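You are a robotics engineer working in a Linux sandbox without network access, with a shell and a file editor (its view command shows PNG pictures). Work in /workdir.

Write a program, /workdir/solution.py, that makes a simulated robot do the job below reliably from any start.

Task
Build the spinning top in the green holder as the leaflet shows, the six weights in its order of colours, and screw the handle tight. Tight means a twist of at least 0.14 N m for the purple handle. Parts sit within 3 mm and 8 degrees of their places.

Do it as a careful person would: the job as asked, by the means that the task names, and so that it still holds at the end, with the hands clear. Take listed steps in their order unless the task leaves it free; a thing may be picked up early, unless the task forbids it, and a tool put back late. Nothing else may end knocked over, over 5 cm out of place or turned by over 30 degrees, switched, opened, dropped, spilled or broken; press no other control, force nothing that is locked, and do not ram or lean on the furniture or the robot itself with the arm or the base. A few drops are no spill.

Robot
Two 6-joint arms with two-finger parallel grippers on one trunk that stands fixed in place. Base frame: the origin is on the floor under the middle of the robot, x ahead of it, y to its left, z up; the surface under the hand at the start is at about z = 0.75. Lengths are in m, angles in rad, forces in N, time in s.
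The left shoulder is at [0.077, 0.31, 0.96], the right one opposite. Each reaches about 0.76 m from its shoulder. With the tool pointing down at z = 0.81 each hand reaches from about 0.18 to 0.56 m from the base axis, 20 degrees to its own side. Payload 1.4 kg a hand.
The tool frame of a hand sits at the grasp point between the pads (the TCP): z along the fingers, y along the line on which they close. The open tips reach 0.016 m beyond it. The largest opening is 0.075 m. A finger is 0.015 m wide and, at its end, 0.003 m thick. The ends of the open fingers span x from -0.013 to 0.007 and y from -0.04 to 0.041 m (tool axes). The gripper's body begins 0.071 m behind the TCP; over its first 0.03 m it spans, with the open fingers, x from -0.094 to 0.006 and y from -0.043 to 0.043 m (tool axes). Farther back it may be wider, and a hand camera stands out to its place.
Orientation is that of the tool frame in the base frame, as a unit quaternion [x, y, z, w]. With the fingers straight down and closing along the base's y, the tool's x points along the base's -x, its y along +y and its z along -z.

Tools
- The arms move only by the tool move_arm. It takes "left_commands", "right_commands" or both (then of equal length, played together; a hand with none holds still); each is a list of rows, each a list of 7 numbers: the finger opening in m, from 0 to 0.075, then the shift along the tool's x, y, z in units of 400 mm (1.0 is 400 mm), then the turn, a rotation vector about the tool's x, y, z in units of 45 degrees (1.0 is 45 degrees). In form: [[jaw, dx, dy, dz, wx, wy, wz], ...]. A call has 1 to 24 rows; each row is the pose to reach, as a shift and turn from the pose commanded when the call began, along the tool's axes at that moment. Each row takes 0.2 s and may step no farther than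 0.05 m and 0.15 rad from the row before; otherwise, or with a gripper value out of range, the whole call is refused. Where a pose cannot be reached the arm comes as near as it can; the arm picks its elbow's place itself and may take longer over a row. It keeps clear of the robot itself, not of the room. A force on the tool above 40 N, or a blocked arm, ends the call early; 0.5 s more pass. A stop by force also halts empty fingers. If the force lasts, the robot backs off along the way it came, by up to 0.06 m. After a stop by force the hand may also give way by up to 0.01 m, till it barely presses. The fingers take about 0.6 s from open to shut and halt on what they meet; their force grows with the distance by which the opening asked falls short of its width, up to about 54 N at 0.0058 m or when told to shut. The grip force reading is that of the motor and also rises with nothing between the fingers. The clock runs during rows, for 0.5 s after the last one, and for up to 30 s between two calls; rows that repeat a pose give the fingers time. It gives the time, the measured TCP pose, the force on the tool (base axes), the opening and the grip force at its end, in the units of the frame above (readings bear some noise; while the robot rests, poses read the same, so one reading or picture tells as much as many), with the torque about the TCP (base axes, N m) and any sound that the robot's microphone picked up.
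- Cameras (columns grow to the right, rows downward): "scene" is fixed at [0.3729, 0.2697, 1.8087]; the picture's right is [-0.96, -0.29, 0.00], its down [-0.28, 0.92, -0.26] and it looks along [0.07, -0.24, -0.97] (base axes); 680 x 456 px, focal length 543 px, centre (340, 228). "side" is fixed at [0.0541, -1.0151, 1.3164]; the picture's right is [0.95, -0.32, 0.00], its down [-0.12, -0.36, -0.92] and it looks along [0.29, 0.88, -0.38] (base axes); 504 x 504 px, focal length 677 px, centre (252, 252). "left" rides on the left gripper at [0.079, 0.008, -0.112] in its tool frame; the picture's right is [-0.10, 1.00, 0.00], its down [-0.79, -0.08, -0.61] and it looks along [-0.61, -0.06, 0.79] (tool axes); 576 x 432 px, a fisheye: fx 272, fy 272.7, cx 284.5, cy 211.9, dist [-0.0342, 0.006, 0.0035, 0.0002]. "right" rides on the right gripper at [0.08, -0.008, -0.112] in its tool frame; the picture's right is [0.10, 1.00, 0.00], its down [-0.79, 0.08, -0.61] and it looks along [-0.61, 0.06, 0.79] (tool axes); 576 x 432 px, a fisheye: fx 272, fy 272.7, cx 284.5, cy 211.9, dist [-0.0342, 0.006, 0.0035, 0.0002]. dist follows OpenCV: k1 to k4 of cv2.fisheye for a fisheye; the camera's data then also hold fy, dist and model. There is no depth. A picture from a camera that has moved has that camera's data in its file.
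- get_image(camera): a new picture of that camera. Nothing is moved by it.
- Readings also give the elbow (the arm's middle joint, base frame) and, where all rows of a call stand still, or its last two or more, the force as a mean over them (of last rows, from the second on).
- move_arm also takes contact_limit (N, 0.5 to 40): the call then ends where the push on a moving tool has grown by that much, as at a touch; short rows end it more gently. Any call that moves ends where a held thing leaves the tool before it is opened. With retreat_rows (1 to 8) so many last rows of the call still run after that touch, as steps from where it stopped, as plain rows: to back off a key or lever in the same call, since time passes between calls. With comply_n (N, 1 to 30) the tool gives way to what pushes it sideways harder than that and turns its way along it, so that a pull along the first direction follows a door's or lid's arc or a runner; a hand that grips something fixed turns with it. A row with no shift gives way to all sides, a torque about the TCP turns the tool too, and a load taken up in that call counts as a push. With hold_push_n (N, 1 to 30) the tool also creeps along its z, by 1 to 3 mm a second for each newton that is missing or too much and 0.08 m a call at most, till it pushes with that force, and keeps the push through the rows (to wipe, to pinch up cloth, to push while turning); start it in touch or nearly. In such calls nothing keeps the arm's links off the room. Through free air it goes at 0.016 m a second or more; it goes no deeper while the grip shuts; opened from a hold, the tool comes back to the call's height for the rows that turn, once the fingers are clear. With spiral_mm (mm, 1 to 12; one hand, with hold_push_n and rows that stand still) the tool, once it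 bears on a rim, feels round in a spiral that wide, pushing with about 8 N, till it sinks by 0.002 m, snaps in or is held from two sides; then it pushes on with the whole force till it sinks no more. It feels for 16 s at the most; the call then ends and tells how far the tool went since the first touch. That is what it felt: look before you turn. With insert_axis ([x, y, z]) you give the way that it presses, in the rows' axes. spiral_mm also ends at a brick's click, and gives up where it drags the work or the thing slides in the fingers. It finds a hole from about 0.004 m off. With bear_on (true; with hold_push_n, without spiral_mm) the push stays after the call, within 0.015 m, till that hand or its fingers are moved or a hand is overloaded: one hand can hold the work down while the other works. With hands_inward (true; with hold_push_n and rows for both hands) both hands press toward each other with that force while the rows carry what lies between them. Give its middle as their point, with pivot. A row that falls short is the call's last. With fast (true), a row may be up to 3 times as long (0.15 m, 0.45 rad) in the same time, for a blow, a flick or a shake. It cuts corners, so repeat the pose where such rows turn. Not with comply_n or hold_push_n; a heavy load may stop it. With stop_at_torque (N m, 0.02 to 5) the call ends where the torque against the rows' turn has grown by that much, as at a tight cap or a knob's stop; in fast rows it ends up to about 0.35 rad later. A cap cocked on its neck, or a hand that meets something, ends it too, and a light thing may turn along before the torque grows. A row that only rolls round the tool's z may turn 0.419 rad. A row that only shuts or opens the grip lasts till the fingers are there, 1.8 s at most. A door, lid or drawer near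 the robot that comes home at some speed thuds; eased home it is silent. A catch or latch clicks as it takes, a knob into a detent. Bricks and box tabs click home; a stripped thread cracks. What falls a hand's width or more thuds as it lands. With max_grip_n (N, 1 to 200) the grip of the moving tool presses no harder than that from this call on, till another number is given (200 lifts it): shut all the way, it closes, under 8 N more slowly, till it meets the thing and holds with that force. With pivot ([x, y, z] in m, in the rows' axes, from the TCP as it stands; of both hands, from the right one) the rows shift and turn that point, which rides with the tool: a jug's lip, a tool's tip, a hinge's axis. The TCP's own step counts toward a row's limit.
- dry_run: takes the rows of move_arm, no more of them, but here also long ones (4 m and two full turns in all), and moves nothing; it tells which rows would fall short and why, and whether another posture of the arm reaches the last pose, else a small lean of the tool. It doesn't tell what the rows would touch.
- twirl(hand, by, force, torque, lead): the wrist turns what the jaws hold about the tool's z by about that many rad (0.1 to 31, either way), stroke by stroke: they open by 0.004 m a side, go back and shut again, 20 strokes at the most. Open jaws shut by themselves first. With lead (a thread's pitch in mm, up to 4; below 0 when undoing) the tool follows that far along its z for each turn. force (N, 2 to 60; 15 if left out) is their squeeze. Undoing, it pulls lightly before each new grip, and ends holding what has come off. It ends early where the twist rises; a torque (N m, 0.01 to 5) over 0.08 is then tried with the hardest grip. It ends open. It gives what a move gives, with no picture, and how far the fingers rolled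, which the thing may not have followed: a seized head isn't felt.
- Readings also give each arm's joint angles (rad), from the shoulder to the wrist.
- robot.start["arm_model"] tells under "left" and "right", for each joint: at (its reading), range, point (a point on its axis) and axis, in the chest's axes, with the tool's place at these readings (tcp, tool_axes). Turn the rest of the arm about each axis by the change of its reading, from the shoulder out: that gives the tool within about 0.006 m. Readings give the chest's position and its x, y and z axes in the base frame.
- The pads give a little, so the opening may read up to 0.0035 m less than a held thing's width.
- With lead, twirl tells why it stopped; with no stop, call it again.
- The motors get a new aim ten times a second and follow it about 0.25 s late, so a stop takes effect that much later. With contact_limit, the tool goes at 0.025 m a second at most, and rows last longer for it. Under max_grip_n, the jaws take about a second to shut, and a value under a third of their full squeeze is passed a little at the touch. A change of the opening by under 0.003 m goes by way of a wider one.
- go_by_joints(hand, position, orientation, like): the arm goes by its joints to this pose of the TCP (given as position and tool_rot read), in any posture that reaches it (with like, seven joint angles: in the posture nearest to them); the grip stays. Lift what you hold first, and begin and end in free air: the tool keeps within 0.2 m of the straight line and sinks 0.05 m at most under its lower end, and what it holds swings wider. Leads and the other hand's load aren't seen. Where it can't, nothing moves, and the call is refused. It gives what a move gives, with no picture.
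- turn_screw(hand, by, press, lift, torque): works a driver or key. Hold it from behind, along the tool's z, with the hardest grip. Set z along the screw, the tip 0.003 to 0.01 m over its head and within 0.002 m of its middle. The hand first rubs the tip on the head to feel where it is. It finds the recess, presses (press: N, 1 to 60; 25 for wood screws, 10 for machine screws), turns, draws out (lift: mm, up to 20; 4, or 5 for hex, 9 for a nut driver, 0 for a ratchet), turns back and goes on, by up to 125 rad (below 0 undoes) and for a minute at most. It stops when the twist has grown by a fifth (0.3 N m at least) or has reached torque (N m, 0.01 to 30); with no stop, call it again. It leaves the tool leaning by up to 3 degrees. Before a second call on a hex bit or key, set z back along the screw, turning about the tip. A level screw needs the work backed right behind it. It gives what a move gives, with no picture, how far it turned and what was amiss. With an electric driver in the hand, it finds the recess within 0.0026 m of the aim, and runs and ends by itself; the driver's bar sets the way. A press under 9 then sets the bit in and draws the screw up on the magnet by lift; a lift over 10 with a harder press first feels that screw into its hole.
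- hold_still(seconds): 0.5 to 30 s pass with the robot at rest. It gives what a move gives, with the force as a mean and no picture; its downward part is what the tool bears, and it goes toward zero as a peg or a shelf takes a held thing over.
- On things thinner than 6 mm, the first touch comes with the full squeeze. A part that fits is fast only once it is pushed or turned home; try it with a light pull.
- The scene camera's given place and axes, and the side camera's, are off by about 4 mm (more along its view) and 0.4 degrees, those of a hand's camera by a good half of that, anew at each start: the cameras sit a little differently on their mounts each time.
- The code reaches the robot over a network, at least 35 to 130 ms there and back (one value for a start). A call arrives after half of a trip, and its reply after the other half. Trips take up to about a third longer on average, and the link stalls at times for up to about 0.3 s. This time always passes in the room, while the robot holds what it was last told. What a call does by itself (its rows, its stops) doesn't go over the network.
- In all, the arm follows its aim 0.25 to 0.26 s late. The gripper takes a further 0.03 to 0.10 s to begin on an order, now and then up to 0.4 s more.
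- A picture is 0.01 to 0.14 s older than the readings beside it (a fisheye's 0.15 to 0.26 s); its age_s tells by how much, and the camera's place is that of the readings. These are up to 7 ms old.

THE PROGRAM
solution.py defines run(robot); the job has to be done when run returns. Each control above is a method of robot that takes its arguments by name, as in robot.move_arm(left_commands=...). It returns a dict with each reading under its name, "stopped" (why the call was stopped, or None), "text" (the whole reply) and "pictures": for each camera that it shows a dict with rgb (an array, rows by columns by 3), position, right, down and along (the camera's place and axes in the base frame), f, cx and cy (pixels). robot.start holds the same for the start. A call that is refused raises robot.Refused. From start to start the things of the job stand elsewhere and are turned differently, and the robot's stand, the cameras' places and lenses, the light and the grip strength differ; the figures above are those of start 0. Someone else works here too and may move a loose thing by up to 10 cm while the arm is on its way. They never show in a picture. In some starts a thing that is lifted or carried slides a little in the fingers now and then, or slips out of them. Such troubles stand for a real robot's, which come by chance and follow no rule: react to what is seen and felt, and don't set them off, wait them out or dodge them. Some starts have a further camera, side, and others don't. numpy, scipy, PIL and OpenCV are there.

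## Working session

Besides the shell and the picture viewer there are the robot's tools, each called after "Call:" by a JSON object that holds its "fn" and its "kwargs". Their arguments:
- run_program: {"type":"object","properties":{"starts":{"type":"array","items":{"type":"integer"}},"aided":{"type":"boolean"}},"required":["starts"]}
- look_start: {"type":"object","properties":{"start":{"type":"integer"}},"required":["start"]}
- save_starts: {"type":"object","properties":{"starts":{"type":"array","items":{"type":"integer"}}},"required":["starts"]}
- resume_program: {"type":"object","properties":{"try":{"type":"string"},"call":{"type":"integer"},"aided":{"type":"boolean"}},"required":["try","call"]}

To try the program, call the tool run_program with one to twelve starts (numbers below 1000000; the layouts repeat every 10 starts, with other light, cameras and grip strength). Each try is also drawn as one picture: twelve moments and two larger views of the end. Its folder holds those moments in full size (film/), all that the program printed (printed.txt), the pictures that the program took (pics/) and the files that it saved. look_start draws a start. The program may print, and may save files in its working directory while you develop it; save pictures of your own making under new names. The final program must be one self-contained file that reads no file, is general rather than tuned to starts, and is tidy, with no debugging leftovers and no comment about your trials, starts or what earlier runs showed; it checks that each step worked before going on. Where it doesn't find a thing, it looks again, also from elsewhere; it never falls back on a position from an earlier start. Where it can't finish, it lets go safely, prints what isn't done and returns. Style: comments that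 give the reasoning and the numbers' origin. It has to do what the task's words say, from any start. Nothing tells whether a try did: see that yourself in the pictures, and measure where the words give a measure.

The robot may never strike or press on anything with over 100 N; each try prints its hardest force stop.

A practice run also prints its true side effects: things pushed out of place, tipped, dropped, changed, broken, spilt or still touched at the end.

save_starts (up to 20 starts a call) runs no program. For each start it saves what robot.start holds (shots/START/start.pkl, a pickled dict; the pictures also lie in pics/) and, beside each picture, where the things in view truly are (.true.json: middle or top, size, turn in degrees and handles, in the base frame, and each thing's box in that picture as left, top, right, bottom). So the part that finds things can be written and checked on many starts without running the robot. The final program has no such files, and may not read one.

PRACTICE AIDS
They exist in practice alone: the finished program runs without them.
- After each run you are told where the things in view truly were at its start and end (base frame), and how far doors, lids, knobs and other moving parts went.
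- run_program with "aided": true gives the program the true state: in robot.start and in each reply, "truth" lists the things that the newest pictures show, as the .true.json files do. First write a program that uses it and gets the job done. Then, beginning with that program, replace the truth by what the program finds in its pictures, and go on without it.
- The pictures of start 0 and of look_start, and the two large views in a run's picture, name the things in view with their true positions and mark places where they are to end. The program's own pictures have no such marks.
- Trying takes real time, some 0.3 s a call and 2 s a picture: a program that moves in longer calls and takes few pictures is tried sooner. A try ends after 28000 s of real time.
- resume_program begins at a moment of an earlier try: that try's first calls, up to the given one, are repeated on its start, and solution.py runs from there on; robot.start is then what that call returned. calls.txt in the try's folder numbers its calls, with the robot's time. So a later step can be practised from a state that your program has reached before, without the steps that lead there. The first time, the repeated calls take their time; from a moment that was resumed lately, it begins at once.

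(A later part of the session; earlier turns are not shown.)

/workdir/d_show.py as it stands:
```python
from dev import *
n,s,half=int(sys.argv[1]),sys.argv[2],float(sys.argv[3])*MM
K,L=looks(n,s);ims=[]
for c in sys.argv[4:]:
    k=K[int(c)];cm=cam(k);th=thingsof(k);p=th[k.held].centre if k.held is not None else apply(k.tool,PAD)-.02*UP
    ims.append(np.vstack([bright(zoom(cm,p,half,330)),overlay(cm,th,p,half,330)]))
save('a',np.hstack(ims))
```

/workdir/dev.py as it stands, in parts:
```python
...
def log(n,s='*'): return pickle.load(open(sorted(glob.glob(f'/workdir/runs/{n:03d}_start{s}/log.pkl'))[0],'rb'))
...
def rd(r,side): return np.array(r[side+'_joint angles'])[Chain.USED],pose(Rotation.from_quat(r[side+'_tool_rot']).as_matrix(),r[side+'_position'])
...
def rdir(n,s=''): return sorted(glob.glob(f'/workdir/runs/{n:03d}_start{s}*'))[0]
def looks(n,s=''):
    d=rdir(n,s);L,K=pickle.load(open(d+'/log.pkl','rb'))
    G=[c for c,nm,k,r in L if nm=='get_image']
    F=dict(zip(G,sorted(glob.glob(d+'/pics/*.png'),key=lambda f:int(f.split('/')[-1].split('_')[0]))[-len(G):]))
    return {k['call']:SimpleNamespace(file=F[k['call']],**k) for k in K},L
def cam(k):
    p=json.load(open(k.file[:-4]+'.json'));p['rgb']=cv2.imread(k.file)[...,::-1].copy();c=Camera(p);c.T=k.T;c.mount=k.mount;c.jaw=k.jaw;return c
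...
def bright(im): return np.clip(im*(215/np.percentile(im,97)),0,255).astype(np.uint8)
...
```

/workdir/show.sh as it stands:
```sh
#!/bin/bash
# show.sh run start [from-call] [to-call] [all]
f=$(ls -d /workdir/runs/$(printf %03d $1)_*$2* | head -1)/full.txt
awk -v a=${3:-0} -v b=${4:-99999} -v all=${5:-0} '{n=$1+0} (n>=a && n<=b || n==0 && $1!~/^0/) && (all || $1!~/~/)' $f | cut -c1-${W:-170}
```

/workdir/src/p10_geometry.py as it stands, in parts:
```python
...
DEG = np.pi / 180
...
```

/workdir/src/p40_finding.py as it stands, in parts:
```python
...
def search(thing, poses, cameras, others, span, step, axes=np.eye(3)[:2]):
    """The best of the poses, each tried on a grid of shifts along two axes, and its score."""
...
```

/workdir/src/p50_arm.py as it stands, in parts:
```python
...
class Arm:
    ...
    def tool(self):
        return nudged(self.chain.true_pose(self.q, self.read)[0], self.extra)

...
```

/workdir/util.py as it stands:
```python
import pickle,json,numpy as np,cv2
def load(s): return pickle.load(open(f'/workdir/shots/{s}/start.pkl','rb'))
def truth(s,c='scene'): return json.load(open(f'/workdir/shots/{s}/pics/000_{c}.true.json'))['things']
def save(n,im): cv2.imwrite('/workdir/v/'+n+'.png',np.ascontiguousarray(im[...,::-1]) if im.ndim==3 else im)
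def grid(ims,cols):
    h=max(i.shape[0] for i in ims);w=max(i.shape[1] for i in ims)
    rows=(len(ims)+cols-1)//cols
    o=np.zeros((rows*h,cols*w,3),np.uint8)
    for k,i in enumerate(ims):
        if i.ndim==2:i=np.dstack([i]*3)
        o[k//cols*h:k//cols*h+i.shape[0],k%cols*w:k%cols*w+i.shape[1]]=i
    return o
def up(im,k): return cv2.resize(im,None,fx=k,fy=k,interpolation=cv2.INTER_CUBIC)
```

View /workdir/v/a.png

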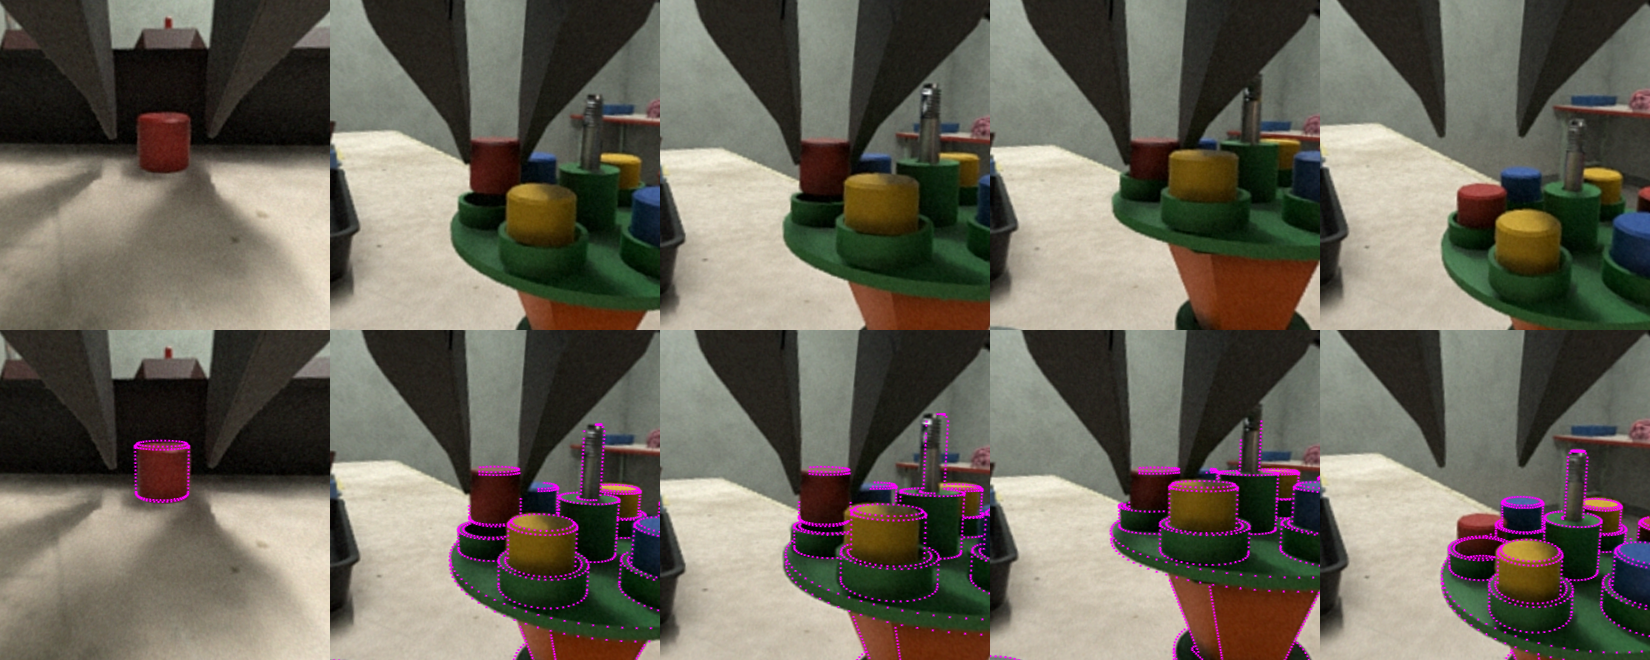

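```bash
cd /workdir && cat src/p60_planning.py
```

```text
# ---------------------------------------------------------------- choosing grips and ways

@cache
def hand_balls(jaw):
    """Balls that fill the hand: rows of centre (tool frame), radius and the room that each needs."""
    rows = []
    for z in np.array([15.5, 10, 3, -5, -14, -22, -30, -37, -47, -62]) * MM:
        back, thickness = np.interp(z, FINGER[0], FINGER[1]), np.interp(z, FINGER[0], FINGER[2])
        need = np.interp(z, [-47 * MM, -10 * MM, 10 * MM], [5 * MM, 1.2 * MM, 0.5 * MM])
        for x in np.linspace(back, 7 * MM, 3 + int(-back / (12 * MM))):
            rows += [(x, side * (jaw / 2 + out), z, 0, need) for side in (1, -1) for out in (0, thickness)]
    body = [(x, y, -86, 15, 6) for x in (-79, -56, -32, -9) for y in (-28, 0, 28)]
    body += [(-44, 0, z, 34, 6) for z in (-115, -145, -175)]
    body += [(x, 0, -120, 9, 6) for x in (0, 15, 30, 45, 60)]  # The camera's stalk, and its cube.
    body += [(88 + x, y, z - 124, 4, 3) for x, z in ((12.6, -1.6), (-12.6, 1.6), (1.6, 12.6), (-1.6, -12.6)) for y in (-17, 0, 17)]
    return np.vstack([rows, np.array(body) * MM])


def arm_balls(chain, q):
    """The same for the forearm and the wrist, in the base frame."""
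    _, points, _ = chain.forward(q)
    centres = np.vstack([np.linspace(points[2], points[3], 8), points[4]])
    return np.c_[centres, np.tile([45 * MM, 10 * MM], (len(centres), 1))]


def placed(T, balls):
    return np.c_[apply(T, balls[:, :3]), balls[:, 3:]]


def room(balls, things, least_need=0.0):
    """The least distance of a ball from the table, the robot's beam and the things, over what it needs.

    Below zero it is the depth of an overlap in mm.
    """
    p, radius, need = balls[:, :3], balls[:, 3], np.maximum(balls[:, 4], least_need)
    free = np.minimum(p[:, 2] - TABLE, np.maximum(p[:, 0] - 0.135, p[:, 2] - 0.91))
    for thing in things:
        if thing.T is not None:
            own = apply(inv(thing.T), p)
            near = np.linalg.norm(own - thing.shape.middle, axis=1) < thing.shape.reach + radius + 3 * need + 2 * MM
            if near.any():
                free[near] = np.minimum(free[near], thing.shape.distance(own[near]))
    return min(((free - radius) / np.where(free > radius, need, 1 * MM)).min(), 3.0)


class Clutter:
    """The dark trays and crates on the table: where no picture sees anything light through the lowest 40 mm."""

    STEP = 3 * MM

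    def __init__(self, cameras, things):
        self.T, self.shape, self.middle, self.reach, self.skin = np.eye(4), self, np.zeros(3), np.inf, np.zeros((1, 3))
        grid = level_grid(TABLE, self.STEP)
        self.corner, self.blocks = grid[0, 0], []
        self.inset = 0.0  # Their shadows make them seem up to 15 mm wider than they are.
        # Nearer than this, all pictures look toward the robot's own dark stand.
        dark = (grid[..., 0] > 0.22) & (np.hypot(grid[..., 0], grid[..., 1]) > 0.3)
        views, olive = np.zeros((2,) + dark.shape)
        for camera in cameras:
            # Small light patches are gloss, not table.
            _, patches, stats, _ = cv2.connectedComponentsWithStats((camera.colours["dark"] == 0).astype(np.uint8), connectivity=4)
            light = np.float32((stats[patches, 4] > 0.2 * stats[1:, 4].max(initial=0)) & (patches > 0))
            for z in (4 * MM, 20 * MM, 40 * MM):
                uv = camera.project(grid[dark] + z * UP)
                dark[dark] = ~camera.covers(uv) | (sample(light, uv) < 0.5)
            shown = in_sight(camera, grid[dark], [])
            views[dark] += shown
            olive[dark] += shown * sample(camera.colours["olive"], camera.project(grid[dark]))
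        for thing in things:
            if thing.T is not None:
                dark[dark] = thing.shape.distance(apply(inv(thing.T), grid[dark] + 5 * MM * UP)) > 10 * MM
        solid = cv2.morphologyEx((dark & (views >= 2)).astype(np.uint8), cv2.MORPH_CLOSE, np.ones((7, 7)))
        for contour in cv2.findContours(solid, cv2.RETR_EXTERNAL, cv2.CHAIN_APPROX_SIMPLE)[0]:
            if cv2.contourArea(contour) * self.STEP ** 2 > 0.06 ** 2:
                foot = cv2.fillConvexPoly(np.zeros_like(solid), cv2.convexHull(contour), 1) > 0
                height = 0.13 if olive[foot].sum() > 0.3 * views[foot].sum() else 0.05  # The olive crate, or the black tray.
                self.blocks.append((ndimage.distance_transform_edt(~foot) - ndimage.distance_transform_edt(foot), height))

    def distance(self, points):
        at, least = (points - self.corner)[:, [1, 0]] / self.STEP, np.ones(len(points))
        for away, height in self.blocks:
            beyond = np.linalg.norm(at - np.clip(at, 0, np.array(away.shape) - 1), axis=1)
            across = (ndimage.map_coordinates(away, at.T, order=1, mode="nearest") + beyond - 0.5) * self.STEP + self.inset
            least = np.minimum(least, np.maximum(across, points[:, 2] - TABLE - height))
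        return least


def load_room(shape, T, things):
    """The same for a carried part. Both ways round, since a thin rod can pass between the points of a disc."""
    least = room(np.c_[apply(T, shape.skin), np.tile([0, 5 * MM], (len(shape.skin), 1))], things)
    for thing in things:
        if thing.T is not None and np.linalg.norm(apply(T, shape.middle) - apply(thing.T, thing.shape.middle)) < (
                shape.reach + thing.shape.reach + 15 * MM):
            least = min(least, shape.distance(apply(inv(T) @ thing.T, thing.shape.skin)).min() / (5 * MM))
    return least


def raised(arm, T, rise, pull=0.0):
    """The posture `rise` above a pose, drawn toward the shoulder by `pull`, or more to keep the elbow well bent."""
    for pull in np.arange(pull, 0.2, 0.008):
        q = arm.posture(shifted(T, rise * UP - pull * heading(arm.azimuth(T[:3, 3]))))
        if q is not None and q[2] > 0.72:
            return q
    return None


def room_at(arm, q, things):
    """The room that a travelling arm has in a posture. Its load may slide down in the fingers on the way."""
    T = arm.chain.true_pose(q)[0]
    hand = hand_balls(round(max(arm.jaw, arm.width), 3))
    least = room(np.vstack([placed(T, hand), arm_balls(arm.chain, q)]), things, 6 * MM)
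    for slide in (0, 10 * MM) if arm.held else ():
        least = min(least, load_room(arm.held.shape, shifted(T @ arm.hold, -slide * UP), things))
    return least


def route(arm, goal, things):
    """Postures that lead to the posture `goal` over or round the things, with the least detour."""
    if goal is None:
        raise Trouble("a pose is out of reach")
    tight = [(q, room_at(arm, q, things) - 0.3) for q in (arm.q, goal)]

    def apart(a, b):  # Roughly in steps of 10 mm at the hand.
        return np.abs((b - a) * [1, 1, 1, 0.5, 0.4, 0.3]).max() / 0.025

    def lack_along(postures, too_much):
        """The most room that is lacking on the way. Near a tight end, less room will do."""
        on_way = np.vstack([np.linspace(a, b, 2 + int(apart(a, b))) for a, b in zip([arm.q] + postures, postures)])
        lack = 0.0
        for q in np.random.default_rng(0).permutation(on_way):
            lack = max(lack, min(2.6, *(there + 0.2 * apart(q, end) for end, there in tight)) - room_at(arm, q, things))
            if lack > too_much:
                break
        return lack

    def above(q, rise, pull=0.0):
        return raised(arm, arm.chain.true_pose(q)[0], rise, pull) if rise else q

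    rises = (0, 0.03, 0.07, 0.12, 0.18)
    starts, ends = ({rise: above(q, rise) for rise in rises} for q in (arm.q, goal))
    best, least = None, 2.2
    for first, last, *arch in sorted(((a, b, *arch) for a in rises for b in rises
                                      for arch in ((0, 0), (0.04, 0), (0.1, 0), (0.04, 0.12))), key=sum):
        if starts[first] is None or ends[last] is None:
            continue
        middle = above((starts[first] + ends[last]) / 2, *arch)
        way = [q for q, rise in ((starts[first], first), (middle, arch[0]), (ends[last], last)) if rise and q is not None]
        lack = lack_along(way + [goal], least - 0.1)
        if lack <= least - 0.1:
            best, least = way + [goal], lack
        if least <= 0.1:
            break
    dbg("   route", first, last, arch, "lack %.1f" % least, level=2 if least <= 0.1 else 1)  #DBG
    if best is None:
        raise Trouble("there is no free way for the arm")
    return best


class Handling:
    """How a kind of part is gripped and fitted, in mm from its foot.

    The pads meet it at `grip`, where it is `width` wide. Its foot ends up at `seat` on the part that
    carries it, starts to engage `entry` above that, and is let go `short` above it.
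    """

    def __init__(self, grip, width, seat, entry, short, play):
        self.grip, self.width, self.seat, self.entry, self.short, self.play = np.array([grip, width, seat, entry, short, play]) * MM


HANDLING = {CONE: Handling(grip=141, width=7.8, seat=5.8, entry=46, short=0.5, play=3),
            RING: Handling(grip=18.5, width=58, seat=82.8, entry=72.9, short=9, play=2),
            ROTOR: Handling(grip=24, width=24, seat=93.7, entry=62, short=0.5, play=0.9),
            WEIGHT: Handling(grip=20, width=22, seat=9.1, entry=9, short=1, play=1.2),
            COVER: Handling(grip=15, width=24, seat=126.2, entry=29.5, short=0.5, play=0.9),
            HANDLE: Handling(grip=13.5, width=26.6, seat=142.6, entry=13.1, short=7.2, play=0.9)}
HOVER = 70 * MM  # From this height over a grip the hand clears all that is loose on the table.
NEAR = 24 * MM   # From here it goes straight down; the tips are still just over where they grip.


def grips(thing, azimuth):
    """Poses of the tool in the thing's frame with which the fingers close level on it."""
    leans = np.array([0, 10, 17, 24, 30, 35, 40, 44, 48, 51, 53, 55, 60]) * DEG
    if lying(thing.T):
        rolls, leans = np.arctan2(thing.T[2, 1], thing.T[2, 0]) + np.array([0, np.pi]), np.r_[leans, np.arange(70, 131, 12) * DEG]
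        leans = np.r_[leans, -leans[leans > 38 * DEG]]
    elif thing.shape is RING:  # With a corner on the tool's x, two flats face the pads.
        rolls = np.arange(6) * 60 * DEG
    else:
        rolls = azimuth - yaw_of(thing.T) + np.r_[-100:-20:20, -24:25:8, 40:101:20] * DEG
    for R in (tool_axes(roll, lean) for roll in rolls for lean in leans):
        yield pose(R, HANDLING[thing.shape].grip * UP - R @ PAD)


def twist_of(arm, T):
    """How far the hand is turned away from the arm's own heading."""
    return wrap(np.arctan2(-T[0, 1], T[1, 1]) - arm.azimuth(T[:3, 3]))


def strain(arm, T, jaw, things, least_need=0.0):
    """A cost for working at this pose: it grows near the end of the reach and near things."""
    least = room(placed(T, hand_balls(jaw)), things, least_need)
    q = arm.posture(T) if least > -1 else None
    if q is None:
        return np.inf
    least = min(least, room(arm_balls(arm.chain, q), things))
    spare = np.minimum(q - arm.chain.range[:, 0], arm.chain.range[:, 1] - q)
    return tightness(least) + 50 * max(0.9 - q[2], 0) ** 2 + 100 * (np.maximum(0.2 - spare, 0) ** 2).sum()


def tightness(least):
    return (3 - least) ** 2 + 20 * (least < 1) + 40 * (least < 0.3)


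def best_seat(arm, thing, grip, seat, things, limit=np.inf):
    """The seat's turn, of those that look alike, at which the part is best fitted with this grip, and the cost."""
    how = HANDLING[thing.shape]
    if lying(seat):
        seats = [seat]
    elif thing.shape.six_fold:
        seats = [seat @ upright([0, 0, 0], k * 60 * DEG) for k in range(6)]
    else:
        seats = [seat @ upright([0, 0, 0], turn * DEG - twist_of(arm, seat @ grip)) for turn in range(-60, 61, 20)]
    best = None
    for cost, option in sorted((((twist_of(arm, s @ grip) / (40 * DEG)) ** 2, s) for s in seats), key=lambda pair: pair[0]):
        if cost < limit:  # The camera should see the part's foot as it goes in.
            ready = shifted(option, (how.entry + 4 * MM) * UP)
            foot = apply(ready, 10 * MM * heading(np.arange(8) * 45 * DEG))
            cost += 2.5 * hidden_by(things, foot, apply(ready @ grip, [0.08, 0, -0.112])).mean()
        for rise in (how.short, how.entry + 10 * MM):
            if cost < limit:
                cost += strain(arm, shifted(option @ grip, rise * UP), how.width + 8 * MM, things) / 2
        if cost < limit:
            best, limit = option, cost
    return best, limit


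def plan(arms, thing, seat, things, limit=60.0):
    """The arm and grip with which a thing is best taken from where it is and brought to a seat, and the cost."""
    others, jaw = [other for other in things if other is not thing], min(HANDLING[thing.shape].width + 16 * MM, OPEN)
    hand = hand_balls(jaw)
    # A lean of some 20 degrees reaches far and still lets the camera look down on the work.
    options = [(((np.pi - tilt_of(seat @ grip) - 22 * DEG) / (18 * DEG)) ** 2 + (twist_of(arm, thing.T @ grip) / (60 * DEG)) ** 2 + 0.3 * i, arm, grip)
               for i, arm in enumerate(arms) for grip in grips(thing, arm.azimuth(thing.centre))]
    best = None, None
    for cost, arm, grip in sorted(options, key=lambda option: option[0]):
        T = thing.T @ grip
        if cost >= limit or abs(twist_of(arm, T)) > 125 * DEG or room(placed(T, hand), [thing]) < 1:
            continue
        near = shifted(T, NEAR * UP)
        cost += strain(arm, T, jaw, others, 1 * MM)
        over = raised(arm, T, HOVER) if cost < limit and arm.posture(near) is not None else None
        if over is None:
            continue
        way = arm.chain.true_pose(over)[0][:3, 3] - near[:3, 3]
        coming = np.vstack([placed(shifted(near, share * way), hand) for share in (0, 0.25, 0.5, 0.75, 1, 1.6)])
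        cost += tightness(room(coming, others, 1 * MM)) + 100 * (room(coming, [thing], 2 * MM) < 1)
        turned, more = best_seat(arm, thing, grip, seat, others, limit - cost)
        if turned is not None:
            best, limit = (arm, grip), cost + more
    return *best, limit
```

```bash
cd /workdir && tail -n +61 dev.py | head -30; cat > e1.py <<'E'
from dev import *
K,L=looks(22,'48')
ims=[cam(K[c]).rgb for c in (402,405,409)]
save('a',np.hstack([bright(i) for i in ims]))
for c in (402,405,409):
    k=K[c]; print(c,k.side,k.tool[:3,3],k.q,k.T[:3,3],[(t['centre'],t['tilt']) for t in k.truth if t['name']=='orange cone'])
for c,n,kw,r in L:
    if 402<c<409 and n!='get_image': print(c,n,r['left_force'],r['right_force'],r['left_position'],r['right_position'])
E
python e1.py | cut -c1-250 | head -20; ls runs/022_start48/film
```

```text
def loadjob(n,s,call):
    m=sys.modules['sol']=types.ModuleType('sol');m.__dict__.update({k:v for k,v in globals().items() if isinstance(v,type)})
    class Un(pickle.Unpickler):
        def persistent_load(s,k): return SHAPES.get(k)
    return Un(open(rdir(n,s)+'/cp%d.pkl'%call,'rb')).load()
def rawcam(k):
    p=json.load(open(k.file[:-4]+'.json'));p['rgb']=cv2.imread(k.file)[...,::-1].copy();return Camera(p)
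def surveyviews(n,s):
    K,L=looks(n,s);cp=min(int(f.split('cp')[-1][:-4]) for f in glob.glob(rdir(n,s)+'/cp*.pkl'));job=loadjob(n,s,cp)
    F=[K[c].file for c in K if c<=cp]+sorted(glob.glob(rdir(n,s)+'/pics/*_scene.png'))[1:2]
    V=[sh.camera for sh in job.survey.shots];assert len(V)==len(F),(len(V),len(F))
    for v,f in zip(V,F): v.rgb=cv2.imread(f)[...,::-1].copy();v.shrink()
    return job,V
402 left [0.4598 0.09   0.9184] [ 0.323  0.255  1.943  0.201  0.908 -0.737] [0.418  0.2213 0.9264] [([0.424, 0.071, 0.834], 0)]
405 left [0.3763 0.1034 0.9416] [ 0.583  0.003  2.012  0.485  1.548 -0.066] [0.2724 0.1791 0.9918] [([0.403, 0.068, 0.846], 22)]
409 right [0.385  0.0296 0.9402] [ 0.775  0.438  1.496  0.703  1.562 -0.044] [ 0.3069 -0.0656  0.995 ] [([0.403, 0.068, 0.846], 22)]
403 move_arm [1.5, -1.6, 0.9] [-0.2, 0.5, -0.5] [0.3737, 0.0919, 0.9539] [0.2845, -0.4543, 0.9957]
404 hold_still [2.5, -0.6, 0.2] [0.5, 0.2, 0.7] [0.3736, 0.0919, 0.9539] [0.2845, -0.4543, 0.9957]
406 move_arm [0.2, -0.5, -0.5] [0.5, 0.6, 0.4] [0.2866, 0.4554, 0.9936] [0.2845, -0.4542, 0.9957]
407 move_arm [0.8, 0.3, 0.1] [-0.9, -1.8, -0.3] [0.2866, 0.4554, 0.9936] [0.3891, 0.022, 0.9367]
408 hold_still [1.3, 0.1, -0.2] [-1.2, -1.5, 1.8] [0.2866, 0.4554, 0.9936] [0.3891, 0.022, 0.9367]
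00_0s.png
01_46s.png
02_139s.png
03_217s.png
04_420s.png
05_636s.png
06_782s.png
07_916s.png
08_1138s.png
09_1323s.png
10_1550s.png
11_1600s.png
```

View /workdir/v/a.png

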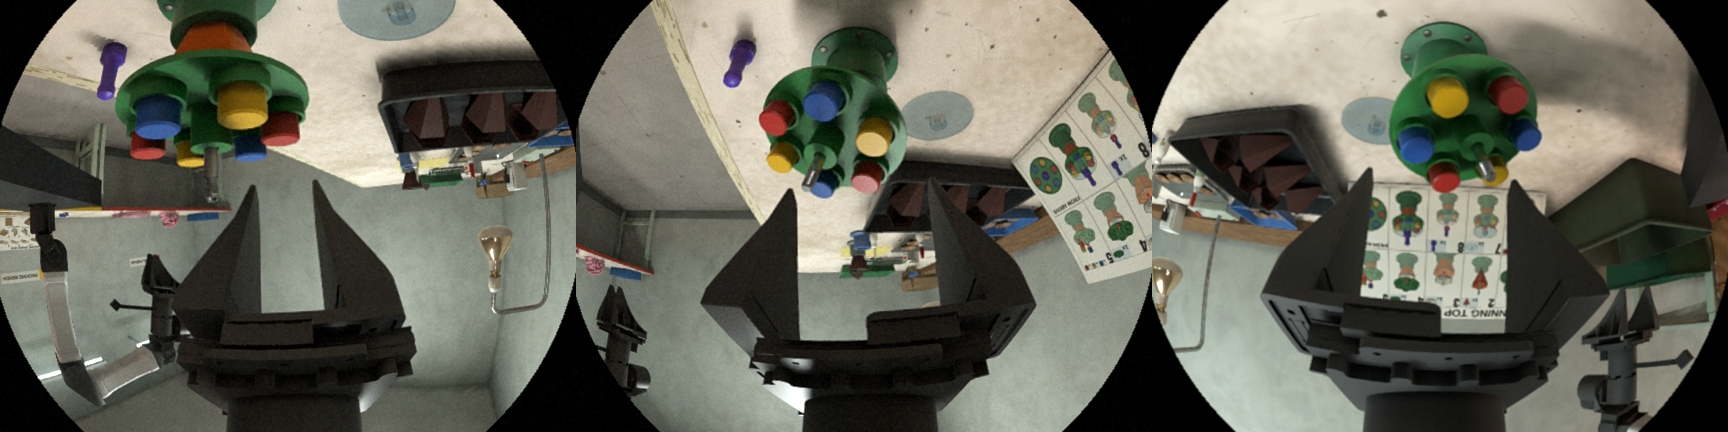

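```bash
cd /workdir && W=150 ./show.sh 22 start42 520 744 1 | grep -v "settle\|route" | awk '!/top /||(++n%3==2)' | head -110
```

```text
520~   look left 18 [0.7 0.1 -0.4] [-0.0 0.0 0.1] [-0.1 1.3 -0.2]
520~  top [0.1 0.1 -0.0 0.1 -0.0 0.0] err(-1.7 6.0 0.7)z865 t0.2/0
521~  stroke gap 2.7 (0.929, 52.0)
526~   tighten 0.10 + -0.03 [3.3 -4.3 0.1]
532~   look left 20 [0.6 0.0 -0.2] [0.0 -0.0 0.1] [-2.8 3.6 -0.2]
532~  top [-0.1 -0.0 -0.0 0.0 0.1 0.1] err(-1.9 6.2 0.8)z865 t0.2/0
533~  stroke gap 2.2 (0.929, -70.0)
538~   tighten 0.10 + -0.07 [3.0 -3.4 0.3]
544~   look left 19 [0.4 -0.2 -0.3] [0.0 0.0 0.1] [-3.5 4.8 -0.9]
544~  top [0.1 0.1 -0.0 0.0 -0.2 -1.8] err(-1.5 6.2 0.8)z865 t0.4/0
547~  stroke gap 1.9 (0.928, -194.0)
552~   tighten 0.10 + -0.02 [4.0 -3.6 1.0]
558~   look left 18 [0.7 0.0 -0.5] [-0.0 -0.0 -0.0] [-2.9 4.4 -0.9]
558~  top [-0.0 -0.2 -0.1 -0.3 0.0 -0.2] err(-2.1 6.3 0.9)z865 t0.5/0
562~  stroke gap 1.2 (0.928, 41.0)
567~   tighten 0.10 + -0.05 [0.5 -1.5 -0.1]
573~   look left 17 [0.7 -0.2 -0.5] [-0.1 -0.1 0.1] [-3.2 5.1 -0.4]
573~  top [0.0 0.1 0.0 0.1 0.0 0.0] err(-2.4 6.5 0.9)z865 t0.4/0
575~  stroke gap 0.7 (0.927, -86.0)
580~   tighten 0.10 + -0.02 [3.1 -3.8 0.6]
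586~   look left 19 [0.7 0.2 -0.5] [-0.0 0.0 0.1] [-2.6 3.4 -0.3]
586~  top [0.0 -0.0 -0.0 -0.1 -0.0 0.0] err(-1.9 5.6 0.9)z865 t0.4/0
588~  stroke gap 0.3 (0.927, 147.0)
593~   tighten 0.10 + -0.01 [3.0 -5.6 -0.1]
599~   look left 20 [0.7 -0.1 -0.3] [-0.1 -0.0 0.1] [-2.7 3.1 -0.6]
599~  top [-0.0 0.4 0.1 0.5 0.2 0.2] err(-3.1 3.8 -3.6)z870 t1.3/2
599 TROUBLE the handle is not on the rod
603~   look left 35 [-0.5 -0.7 -0.3] [0.0 0.0 -0.2] [2.7 -2.2 0.0]
607~   look right 14 [0.5 0.4 -0.4] [0.1 -0.1 0.2] [-2.9 -2.1 0.6]
607~  top [0.7 0.6 0.2 0.1 -0.7 0.6] err(-2.6 5.4 -2.6)z870 t2.3/2
607 NOT SEATED purple handle 0.62 [1.6 3.3 -1.6 -2.9 1.9 -0.0] err(-3.3 6.1 0.7)z931 t2.0/2
611~   look left 15 [-0.1 -0.5 -0.5] [0.0 -0.1 -0.1] [1.5 -1.2 1.0]
611~  top [0.3 -1.0 0.1 -1.8 0.5 -1.4] err(-1.2 5.3 -1.7)z870 t1.0/2
615~   look left 18 [0.5 -0.1 -0.3] [-0.0 -0.0 0.1] [-3.0 3.9 -1.0]
615~  top [-0.1 0.3 0.1 0.1 -0.0 0.2] err(-2.2 6.0 -0.7)z870 t1.5/2
618~  stroke gap 2.2 (0.931, 81.0)
623~   tighten 0.10 + -0.02 [2.4 -4.8 2.5]
629~   look left 18 [0.0 -0.6 -0.5] [-0.1 -0.0 -0.0] [-3.2 3.8 -0.4]
629~  top [0.3 -0.1 0.0 0.1 -0.2 -0.2] err(-1.7 8.4 -0.6)z870 t1.8/1
629 TROUBLE the handle is not on the rod
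633~   look left 34 [-0.2 -0.7 -0.7] [0.1 0.0 -0.2] [3.2 -2.8 0.8]
637~   look right 15 [-0.1 0.7 0.1] [0.2 0.0 0.3] [-3.1 -2.4 -0.4]
637~  top [-0.1 -0.5 -0.0 0.4 0.1 -0.1] err(-0.7 7.4 -0.7)z870 t1.0/1
637~SEATED purple handle 0.63 [0.1 -2.0 -0.3 0.3 0.6 0.0] err(-2.6 5.8 0.5)z931 t0.9/1
641~   look left 15 [0.3 -0.4 -0.1] [-0.0 -0.0 -0.1] [1.0 0.1 1.5]
641~  top [-0.3 -0.3 0.0 -0.4 0.3 -0.5] err(-1.5 5.1 -0.5)z870 t0.4/1
645~   look left 18 [0.7 -0.2 -0.3] [-0.1 -0.1 0.1] [-2.8 4.0 -0.6]
645~  top [0.1 0.4 0.0 0.3 0.1 -0.1] err(-1.4 5.6 -0.0)z870 t1.0/1
646~  stroke gap 1.1 (0.931, 80.0)
651~   tighten 0.10 + -0.05 [-3.8 3.1 -0.3]
657~   look left 20 [0.8 -0.3 -0.3] [-0.1 0.1 -0.0] [-3.0 2.9 -0.8]
657~  top [0.2 -0.0 -0.0 0.2 -0.1 0.6] err(-2.1 3.5 4.7)z865 t1.7/1
657 TROUBLE the handle is not on the rod
661~   look left 36 [-0.4 -0.7 -0.6] [-0.1 -0.0 -0.1] [3.6 -2.2 0.4]
665~   look right 19 [0.3 0.0 -0.1] [0.2 -0.0 0.1] [-3.3 -1.8 -0.7]
665~  top [0.2 1.6 0.1 1.4 -0.7 1.3] err(-2.4 5.2 4.9)z865 t3.2/1
665 SEATED purple handle 0.26 [-2.3 1.0 -0.8 -0.5 -2.0 -0.0] err(-7.5 2.0 2.5)z927 t2.9/1
669~   look left 16 [0.0 -0.4 -0.7] [0.0 -0.1 -0.0] [3.9 -1.9 1.1]
669~  top [-0.4 0.6 -0.1 0.3 0.1 1.2] err(-3.4 6.4 4.3)z865 t3.5/1
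669 TROUBLE the handle is not on the rod
672~   look left 35 [-0.0 -0.2 -0.6] [-0.0 -0.0 -0.1] [2.5 -1.5 0.1]
676~   look right 14 [0.3 0.8 0.1] [0.1 -0.0 0.1] [-0.1 0.5 0.1]
676~  top [0.4 -0.1 -0.1 -0.6 -1.0 0.4] err(-3.3 6.6 3.8)z865 t3.4/1
676 SEATED purple handle 0.28 [-0.5 1.1 -0.4 -0.6 -0.3 -0.0] err(-6.4 2.6 2.0)z927 t2.1/1
680~   look left 17 [0.1 0.0 -0.6] [-0.0 -0.1 0.1] [1.8 -1.5 0.5]
680~  top [-0.6 0.1 -0.1 -0.3 0.7 0.1] err(-3.7 7.1 3.2)z865 t2.0/1
680 TROUBLE the handle is not on the rod
683~   look left 39 [-0.2 -0.4 -0.2] [-0.1 -0.1 -0.1] [1.8 -2.1 1.4]
687~   look right 15 [0.4 0.0 0.1] [0.1 -0.1 0.1] [-1.5 -1.2 1.2]
687~  top [-0.1 -0.8 -0.4 -1.2 0.4 -0.6] err(-3.2 6.3 1.5)z865 t0.6/1
687~SEATED purple handle 0.62 [0.7 2.3 -0.7 -0.7 0.1 0.0] err(-3.2 5.2 0.0)z927 t0.4/1
691~   look left 16 [0.5 -0.2 -0.1] [-0.0 -0.1 0.0] [1.4 -0.9 0.8]
691~  top [0.0 -0.1 -0.1 -0.1 0.0 -0.0] err(-3.1 6.2 0.8)z865 t0.8/1
695~   look left 18 [0.0 -0.6 -0.5] [0.0 0.0 -0.0] [-1.5 0.7 1.3]
695~  top [0.1 0.1 -0.0 0.1 -0.0 0.0] err(-2.5 6.6 0.8)z865 t0.7/1
695~  stroke gap 0.2 (0.927, -279.0)
700    tighten 0.10 + 0.18 [3.0 -4.8 1.8]
702    tighten 0.10 + 0.23 [2.2 -3.3 0.4]
704    tighten 0.10 + 0.21 [1.6 -4.5 0.6]
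706    tighten 0.10 + 0.11 [0.1 -0.6 0.3]
708    tighten 0.10 + 0.20 [1.7 -4.7 2.1]
710    tighten 0.10 + 0.14 [-0.7 -0.3 0.7]
716~   look left 16 [0.9 0.2 -0.5] [-0.1 -0.0 0.1] [-3.0 5.5 -0.5]
716~  top [-0.1 -0.2 -0.0 -0.0 0.1 -0.1] err(-2.2 6.0 0.8)z865 t0.4/0
716 TROUBLE the handle is not on the rod
720~   look left 40 [-0.4 -0.6 -0.6] [0.1 -0.1 -0.1] [2.6 -2.0 0.7]
724~   look right 16 [0.4 0.4 0.1] [0.2 -0.1 0.2] [-2.2 -2.1 -1.2]
724~  top [-0.1 -0.1 0.0 -0.2 0.1 -0.0] err(-2.6 5.7 0.8)z865 t0.3/0
724 NOT SEATED purple handle 0.61 [0.1 3.2 -0.2 -0.8 -0.1 0.0] err(-2.8 5.8 -0.1)z927 t0.8/0
728~   look left 17 [0.4 0.5 -0.6] [-0.0 -0.0 0.1] [3.2 -3.1 0.9]
728~  top [0.0 -0.1 -0.0 -0.1 -0.0 -0.0] err(-2.9 5.8 0.6)z865 t0.8/0
732~   look left 17 [0.8 -0.0 -0.4] [-0.1 0.0 0.1] [-3.3 2.9 -0.9]
732~  top [0.1 0.1 -0.0 0.1 -0.1 0.0] err(-2.1 6.0 0.7)z865 t0.4/0
732 TROUBLE the handle is not on the rod
736~   look left 37 [-0.3 -0.6 -0.5] [0.0 -0.1 -0.0] [0.5 -1.3 -0.3]
740~   look right 16 [-0.1 1.0 -0.1] [0.1 -0.1 0.2] [-2.9 -2.2 -0.2]
740~  top [-0.1 -0.1 -0.0 -0.1 0.2 -0.0] err(-2.6 5.7 0.8)z865 t0.3/0
740 NOT SEATED purple handle 0.59 [0.3 3.7 -0.3 -0.6 0.3 0.0] err(-2.8 5.7 -0.2)z927 t1.3/0
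744~   look left 16 [0.5 0.0 -0.5] [-0.0 0.0 0.0] [1.3 -1.8 0.6]
744~  top [0.1 -0.1 -0.0 -0.1 -0.1 -0.1] err(-2.8 5.8 0.6)z865 t0.9/0
744 TROUBLE the handle is not on the rod
744~Traceback (most recent call last):
744~  File "solution.py", line 2013, in run
744~    experiment(job) if 'experiment' in globals() else (job.build(), job.persist(job.stand_back))
744~    ~~~~~~~~~~^^^^^
744~  File "solution.py", line 2020, in experiment
744~    job.build()
744~    ~~~~~~~~~^^
744~  File "solution.py", line 1926, in build
744~    self.persist(self.screw)
```

```bash
cd /workdir && cat > d_stat.py <<'E'
import glob,re,sys
for d in sorted(sum((glob.glob(f'/workdir/runs/{int(n):03d}_start*/full.txt') for n in sys.argv[1:]),[])):
    o=[];cur=None
    for l in open(d):
        m=re.search(r' plan \w+ (\w+) (\w+) inset (\d+) cost (\S+) lean (\S+)',l)
        if m: cur=[m[1][:2],m[5],0]
        if 'BLOCKED' in l and cur: cur[2]+=1
        if ' in at ' in l and cur: o.append('%s%s%s'%(cur[0],cur[1],'!'*cur[2]))
    print(d.split('/')[-2],*o)
E
python d_stat.py 21 22 | cut -c1-200; grep -h "RAMP\|tighten\| ! " runs/022_start4[1456]/full.txt | cut -c1-200 | head -50
```

```text
021_start30 co40 ri24 ro30 we51 we24 we24 we24 we24 we48!!!!!!!!! co24 ha40!
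021_start31
021_start32
021_start33 co48 ri24 ro24 we30 we30 we24 we24 we24 we35 co30 ha24
021_start34 co35 ri17 ro30 we24 we44 we24 we44 we35 we30 co30 ha51!
021_start35
021_start36
021_start37 co35 ri24 ro35 we24 we24 we24 we24 we44 we30 co24 ha24
021_start38
021_start39 co30 ri24 ro24 we30 we24 we24 we24 we24 we35 co30 ha44
022_start41 co53 ri24 ro30 we17 we24 we24 we24 we40 we35 co40 ha24
022_start42 co48 ri30 ro35 we30 we35 we24 we24 we24 we40!!! co53 ha30
022_start44 co35 ri24 ro30 we48 we44!!! we24 we24 we30 we17 co30 ha51
022_start45 co35 ri40 ro24 we24 we48 we24 we24 we24 we55!!!!!!!!!!!!!!! co40 ha24
022_start46 co44 ri24 ro24 we24 we35 we48! we30 we24 we24 co30 ha44
022_start48 co51 ri10 ro24 we17 we30 we40 we24 we30 we48!!!!!!!
562~   tighten 0.10 + -0.04 [4.5 1.2 1.4]
575~   tighten 0.10 + -0.01 [4.1 2.2 2.1]
588~   tighten 0.10 + -0.03 [4.5 1.5 1.5]
601~   tighten 0.10 + -0.04 [5.3 1.9 0.5]
617~   tighten 0.10 + -0.04 [4.3 1.3 1.5]
632~   tighten 0.10 + -0.04 [4.2 1.4 0.3]
652    tighten 0.10 + 0.31 [4.1 2.3 2.8]
514~   tighten 0.10 + -0.06 [3.8 3.0 2.7]
528~   tighten 0.10 + -0.01 [5.3 2.3 1.5]
543~   tighten 0.10 + -0.06 [5.3 1.9 1.8]
555~   tighten 0.10 + -0.04 [0.1 -0.4 0.0]
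568~   tighten 0.10 + -0.01 [5.0 2.0 1.9]
581    tighten 0.10 + 0.19 [4.5 2.2 1.6]
583    tighten 0.10 + 0.29 [-1.7 -2.8 0.7]
613~   tighten 0.10 + -0.08 [-1.1 1.3 -0.4]
626~   tighten 0.10 + -0.03 [1.6 -1.2 0.5]
638~   tighten 0.10 + -0.06 [-1.2 1.2 0.0]
649~   tighten 0.10 + -0.04 [2.8 -2.4 1.3]
662~   tighten 0.10 + -0.10 [0.8 0.3 0.1]
675    tighten 0.10 + 0.11 [3.6 -3.8 2.0]
677    tighten 0.10 + 0.37 [4.6 -4.9 4.9]
486~   tighten 0.10 + -0.01 [2.3 -1.8 0.6]
499~   tighten 0.10 + -0.08 [-2.2 0.8 0.5]
511~   tighten 0.10 + -0.06 [-0.2 0.3 0.0]
523~   tighten 0.10 + -0.07 [2.0 -2.2 0.1]
536~   tighten 0.10 + -0.06 [3.0 -2.2 1.6]
557    tighten 0.10 + 0.41 [3.1 -2.8 3.2]
```

```bash
cd /workdir && cat > d_scr.py <<'E'
from dev import *
n,s,a=int(sys.argv[1]),sys.argv[2],int(sys.argv[3])
L,K=pickle.load(open(rdir(n,s)+'/log.pkl','rb'))
side=K[-1]['side'] if len(sys.argv)<6 else sys.argv[5]
b=int(sys.argv[4]) if len(sys.argv)>4 else 9999
for c,nm,kw,r in L:
    if c<a or c>b: continue
    if nm=='get_image':
        d={t['name']:t for t in r['truth']}
        print(c,'   ',*['%s z%.0f y%.0f t%.0f'%(k[-5:],d[k]['centre'][2]*1e3,d[k]['yaw'],d[k]['tilt']) for k in('orange cone','green rotor','clear cover','purple handle') if k in d])
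    else:
        T=rd(r,side)[1]
        print(c,nm[:4],kw.get('max_grip_n',''),'w%.1f g%.0f'%(r[side+'_width']*1e3,r[side+'_finger_force']),'z%.1f yaw%.1f'%(T[2,3]*1e3,np.arctan2(-T[0,1],T[1,1])/DEG),r[side+'_force'],r[side+'_wrist_torque'][2])
E
python d_scr.py 22 42 586 600 left | cut -c1-150; python d_scr.py 22 42 615 657 left | grep -v hold | cut -c1-150; python d_scr.py 22 42 695 716 left | cut -c1-150
```

```text
586      cone z834 y29 t0 rotor z865 y147 t0 cover z890 y-76 t0 andle z927 y176 t0
587 move  w41.0 g0 z915.3 yaw29.4 [3.3, -4.1, 0.4] -0.03
588 move  w41.0 g0 z917.3 yaw29.2 [0.6, 0.6, -0.6] -0.04
589 move  w41.0 g0 z918.3 yaw26.0 [4.6, -4.4, 1.7] 0.06
590 hold  w41.0 g0 z918.2 yaw26.0 [3.0, -4.0, 0.6] 0.01
591 move 200 w25.0 g53 z917.8 yaw25.6 [-4.1, 5.5, 0.0] -0.01
592 move  w25.0 g52 z917.7 yaw21.9 [4.0, -5.0, 1.3] 0.06
593 hold  w25.0 g53 z917.7 yaw21.9 [3.0, -5.6, -0.1] 0.06
594 move 25 w25.4 g28 z917.5 yaw21.7 [3.5, -3.9, 0.2] 0.06
595 move  w25.4 g26 z920.6 yaw-101.6 [3.1, -1.5, 6.2] 0.1
596 move  w40.6 g0 z922.9 yaw-101.5 [-3.9, 1.2, -0.7] 0.02
597 move  w40.6 g0 z919.2 yaw29.1 [-2.6, 4.3, -1.1] -0.05
598 hold  w40.6 g0 z919.2 yaw29.1 [-2.7, 3.1, -0.6] -0.03
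599      cone z839 y12 t2 rotor z870 y131 t2 cover z895 y-92 t2 andle z931 y93 t2
600 move  w40.6 g0 z929.7 yaw29.2 [-6.1, 8.0, -2.0] -0.05
615      cone z839 y12 t2 rotor z870 y131 t2 cover z895 y-92 t2 andle z931 y93 t2
616 move  w40.2 g0 z920.5 yaw29.7 [4.3, -3.1, 0.2] 0.01
617 move  w40.2 g0 z921.1 yaw29.6 [3.8, -5.1, 0.5] -0.03
618 move  w40.2 g0 z922.9 yaw29.6 [-2.9, 2.8, -0.8] -0.03
619 move  w40.2 g0 z922.4 yaw26.2 [3.2, -3.6, 0.8] 0.05
621 move 200 w25.4 g52 z922.6 yaw25.8 [1.9, -3.8, -0.5] 0.04
622 move  w25.4 g53 z922.5 yaw22.4 [3.1, -5.6, 2.2] 0.07
624 move 25 w25.4 g28 z922.6 yaw22.2 [3.0, -4.3, 2.0] 0.05
625 move  w25.0 g26 z923.0 yaw-101.2 [5.6, -1.3, 4.8] 0.1
626 move  w41.0 g0 z923.2 yaw-101.1 [-1.9, 1.3, -1.0] 0.0
627 move  w41.0 g0 z923.3 yaw29.6 [-8.2, 10.4, -2.3] -0.03
629      cone z838 y-106 t1 rotor z870 y12 t1 cover z894 y149 t1 andle z931 y-26 t1
630 move  w41.0 g0 z934.6 yaw29.6 [7.2, -9.8, 1.5] -0.05
631 move  w74.9 g0 z937.6 yaw-35.3 [2.2, -1.9, 0.1] 0.0
633      cone z838 y-106 t1 rotor z870 y12 t1 cover z894 y149 t1 andle z931 y-26 t1
634 move  w74.9 g0 z994.9 yaw34.1 [1.4, 0.9, 0.0] -0.03
635 move  w74.9 g0 z995.0 yaw34.1 [1.1, 0.2, 0.0] 0.02
637      cone z838 y-106 t1 rotor z870 y12 t1 cover z894 y149 t1 andle z931 y-26 t1
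638 move  w74.9 g0 z995.1 yaw34.1 [0.4, 0.1, -0.1] -0.02
639 move  w40.6 g0 z984.1 yaw-36.0 [-0.1, -0.7, 0.9] 0.01
641      cone z838 y-106 t1 rotor z870 y12 t1 cover z894 y149 t1 andle z931 y-26 t1
642 move  w40.6 g0 z918.0 yaw-35.6 [-0.1, -0.9, -1.5] 0.04
643 move  w40.6 g0 z921.0 yaw29.0 [-4.7, 5.5, -2.2] -0.07
645      cone z838 y-106 t1 rotor z870 y12 t1 cover z894 y149 t1 andle z931 y-26 t1
646 move  w40.6 g0 z921.3 yaw29.1 [-7.9, 10.2, -2.4] -0.03
647 move  w40.6 g0 z920.0 yaw25.4 [4.0, -4.6, 0.3] 0.03
649 move 200 w25.7 g53 z920.9 yaw25.4 [-2.4, 3.0, 0.6] -0.02
650 move  w25.7 g53 z921.4 yaw21.3 [6.5, -8.2, 3.1] 0.02
652 move 25 w26.1 g28 z920.7 yaw21.1 [3.0, -3.3, 2.4] 0.06
653 move  w25.0 g22 z920.7 yaw-101.5 [4.0, -1.5, 1.0] 0.04
654 move  w41.0 g0 z920.5 yaw-101.5 [1.4, -0.7, 1.2] -0.02
655 move  w41.0 g0 z921.2 yaw29.7 [-6.9, 6.8, -1.5] -0.04
657      cone z834 y150 t1 rotor z865 y-90 t1 cover z890 y47 t1 andle z927 y-129 t1
695      cone z834 y150 t1 rotor z865 y-90 t1 cover z890 y47 t1 andle z927 y-129 t1
696 move  w40.6 g0 z915.3 yaw25.7 [7.0, -8.9, 1.2] -0.03
697 hold  w40.6 g0 z914.9 yaw25.6 [3.0, -3.9, 0.1] 0.03
698 move 200 w25.7 g54 z914.8 yaw25.6 [-0.4, -1.4, 0.3] 0.01
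699 move  w25.7 g53 z915.0 yaw22.1 [4.7, -7.2, 3.7] 0.34
700 hold  w25.7 g54 z914.8 yaw22.0 [3.0, -4.8, 1.8] 0.24
701 move  w25.7 g53 z914.8 yaw20.8 [2.0, -4.1, 1.5] 0.39
702 hold  w25.7 g53 z914.9 yaw20.6 [2.2, -3.3, 0.4] 0.31
703 move  w25.4 g53 z915.1 yaw19.6 [3.1, -4.7, 1.7] 0.33
704 hold  w25.4 g53 z915.1 yaw19.4 [1.6, -4.5, 0.6] 0.28
705 move  w25.4 g53 z915.3 yaw17.6 [2.4, -4.2, 2.2] 0.23
706 hold  w25.4 g52 z915.2 yaw17.5 [0.1, -0.6, 0.3] 0.21
707 move  w25.4 g53 z915.2 yaw15.1 [2.4, -4.4, 2.1] 0.36
708 hold  w25.4 g53 z915.2 yaw15.0 [1.7, -4.7, 2.1] 0.27
709 move  w25.4 g53 z915.7 yaw13.1 [3.1, -6.0, 2.9] 0.34
710 hold  w25.4 g53 z915.6 yaw12.9 [-0.7, -0.3, 0.7] 0.24
711 move 25 w25.7 g28 z915.6 yaw13.0 [-0.1, -0.1, 1.3] 0.2
712 move  w25.0 g24 z917.2 yaw-102.1 [7.5, -2.1, 4.7] 0.0
713 move  w41.0 g0 z917.5 yaw-102.1 [1.3, -0.2, 1.2] -0.01
714 move  w41.0 g0 z916.4 yaw29.5 [-6.7, 8.4, -2.3] -0.01
715 hold  w41.0 g0 z916.5 yaw29.5 [-3.0, 5.5, -0.5] -0.03
716      cone z834 y29 t0 rotor z865 y150 t0 cover z890 y-73 t0 andle z927 y109 t0
```

```bash
cd /workdir && python d_show.py 22 42 70 586 599 695 716 732 2>&1 | cut -c1-200 | head
```

```text
(no output)
```

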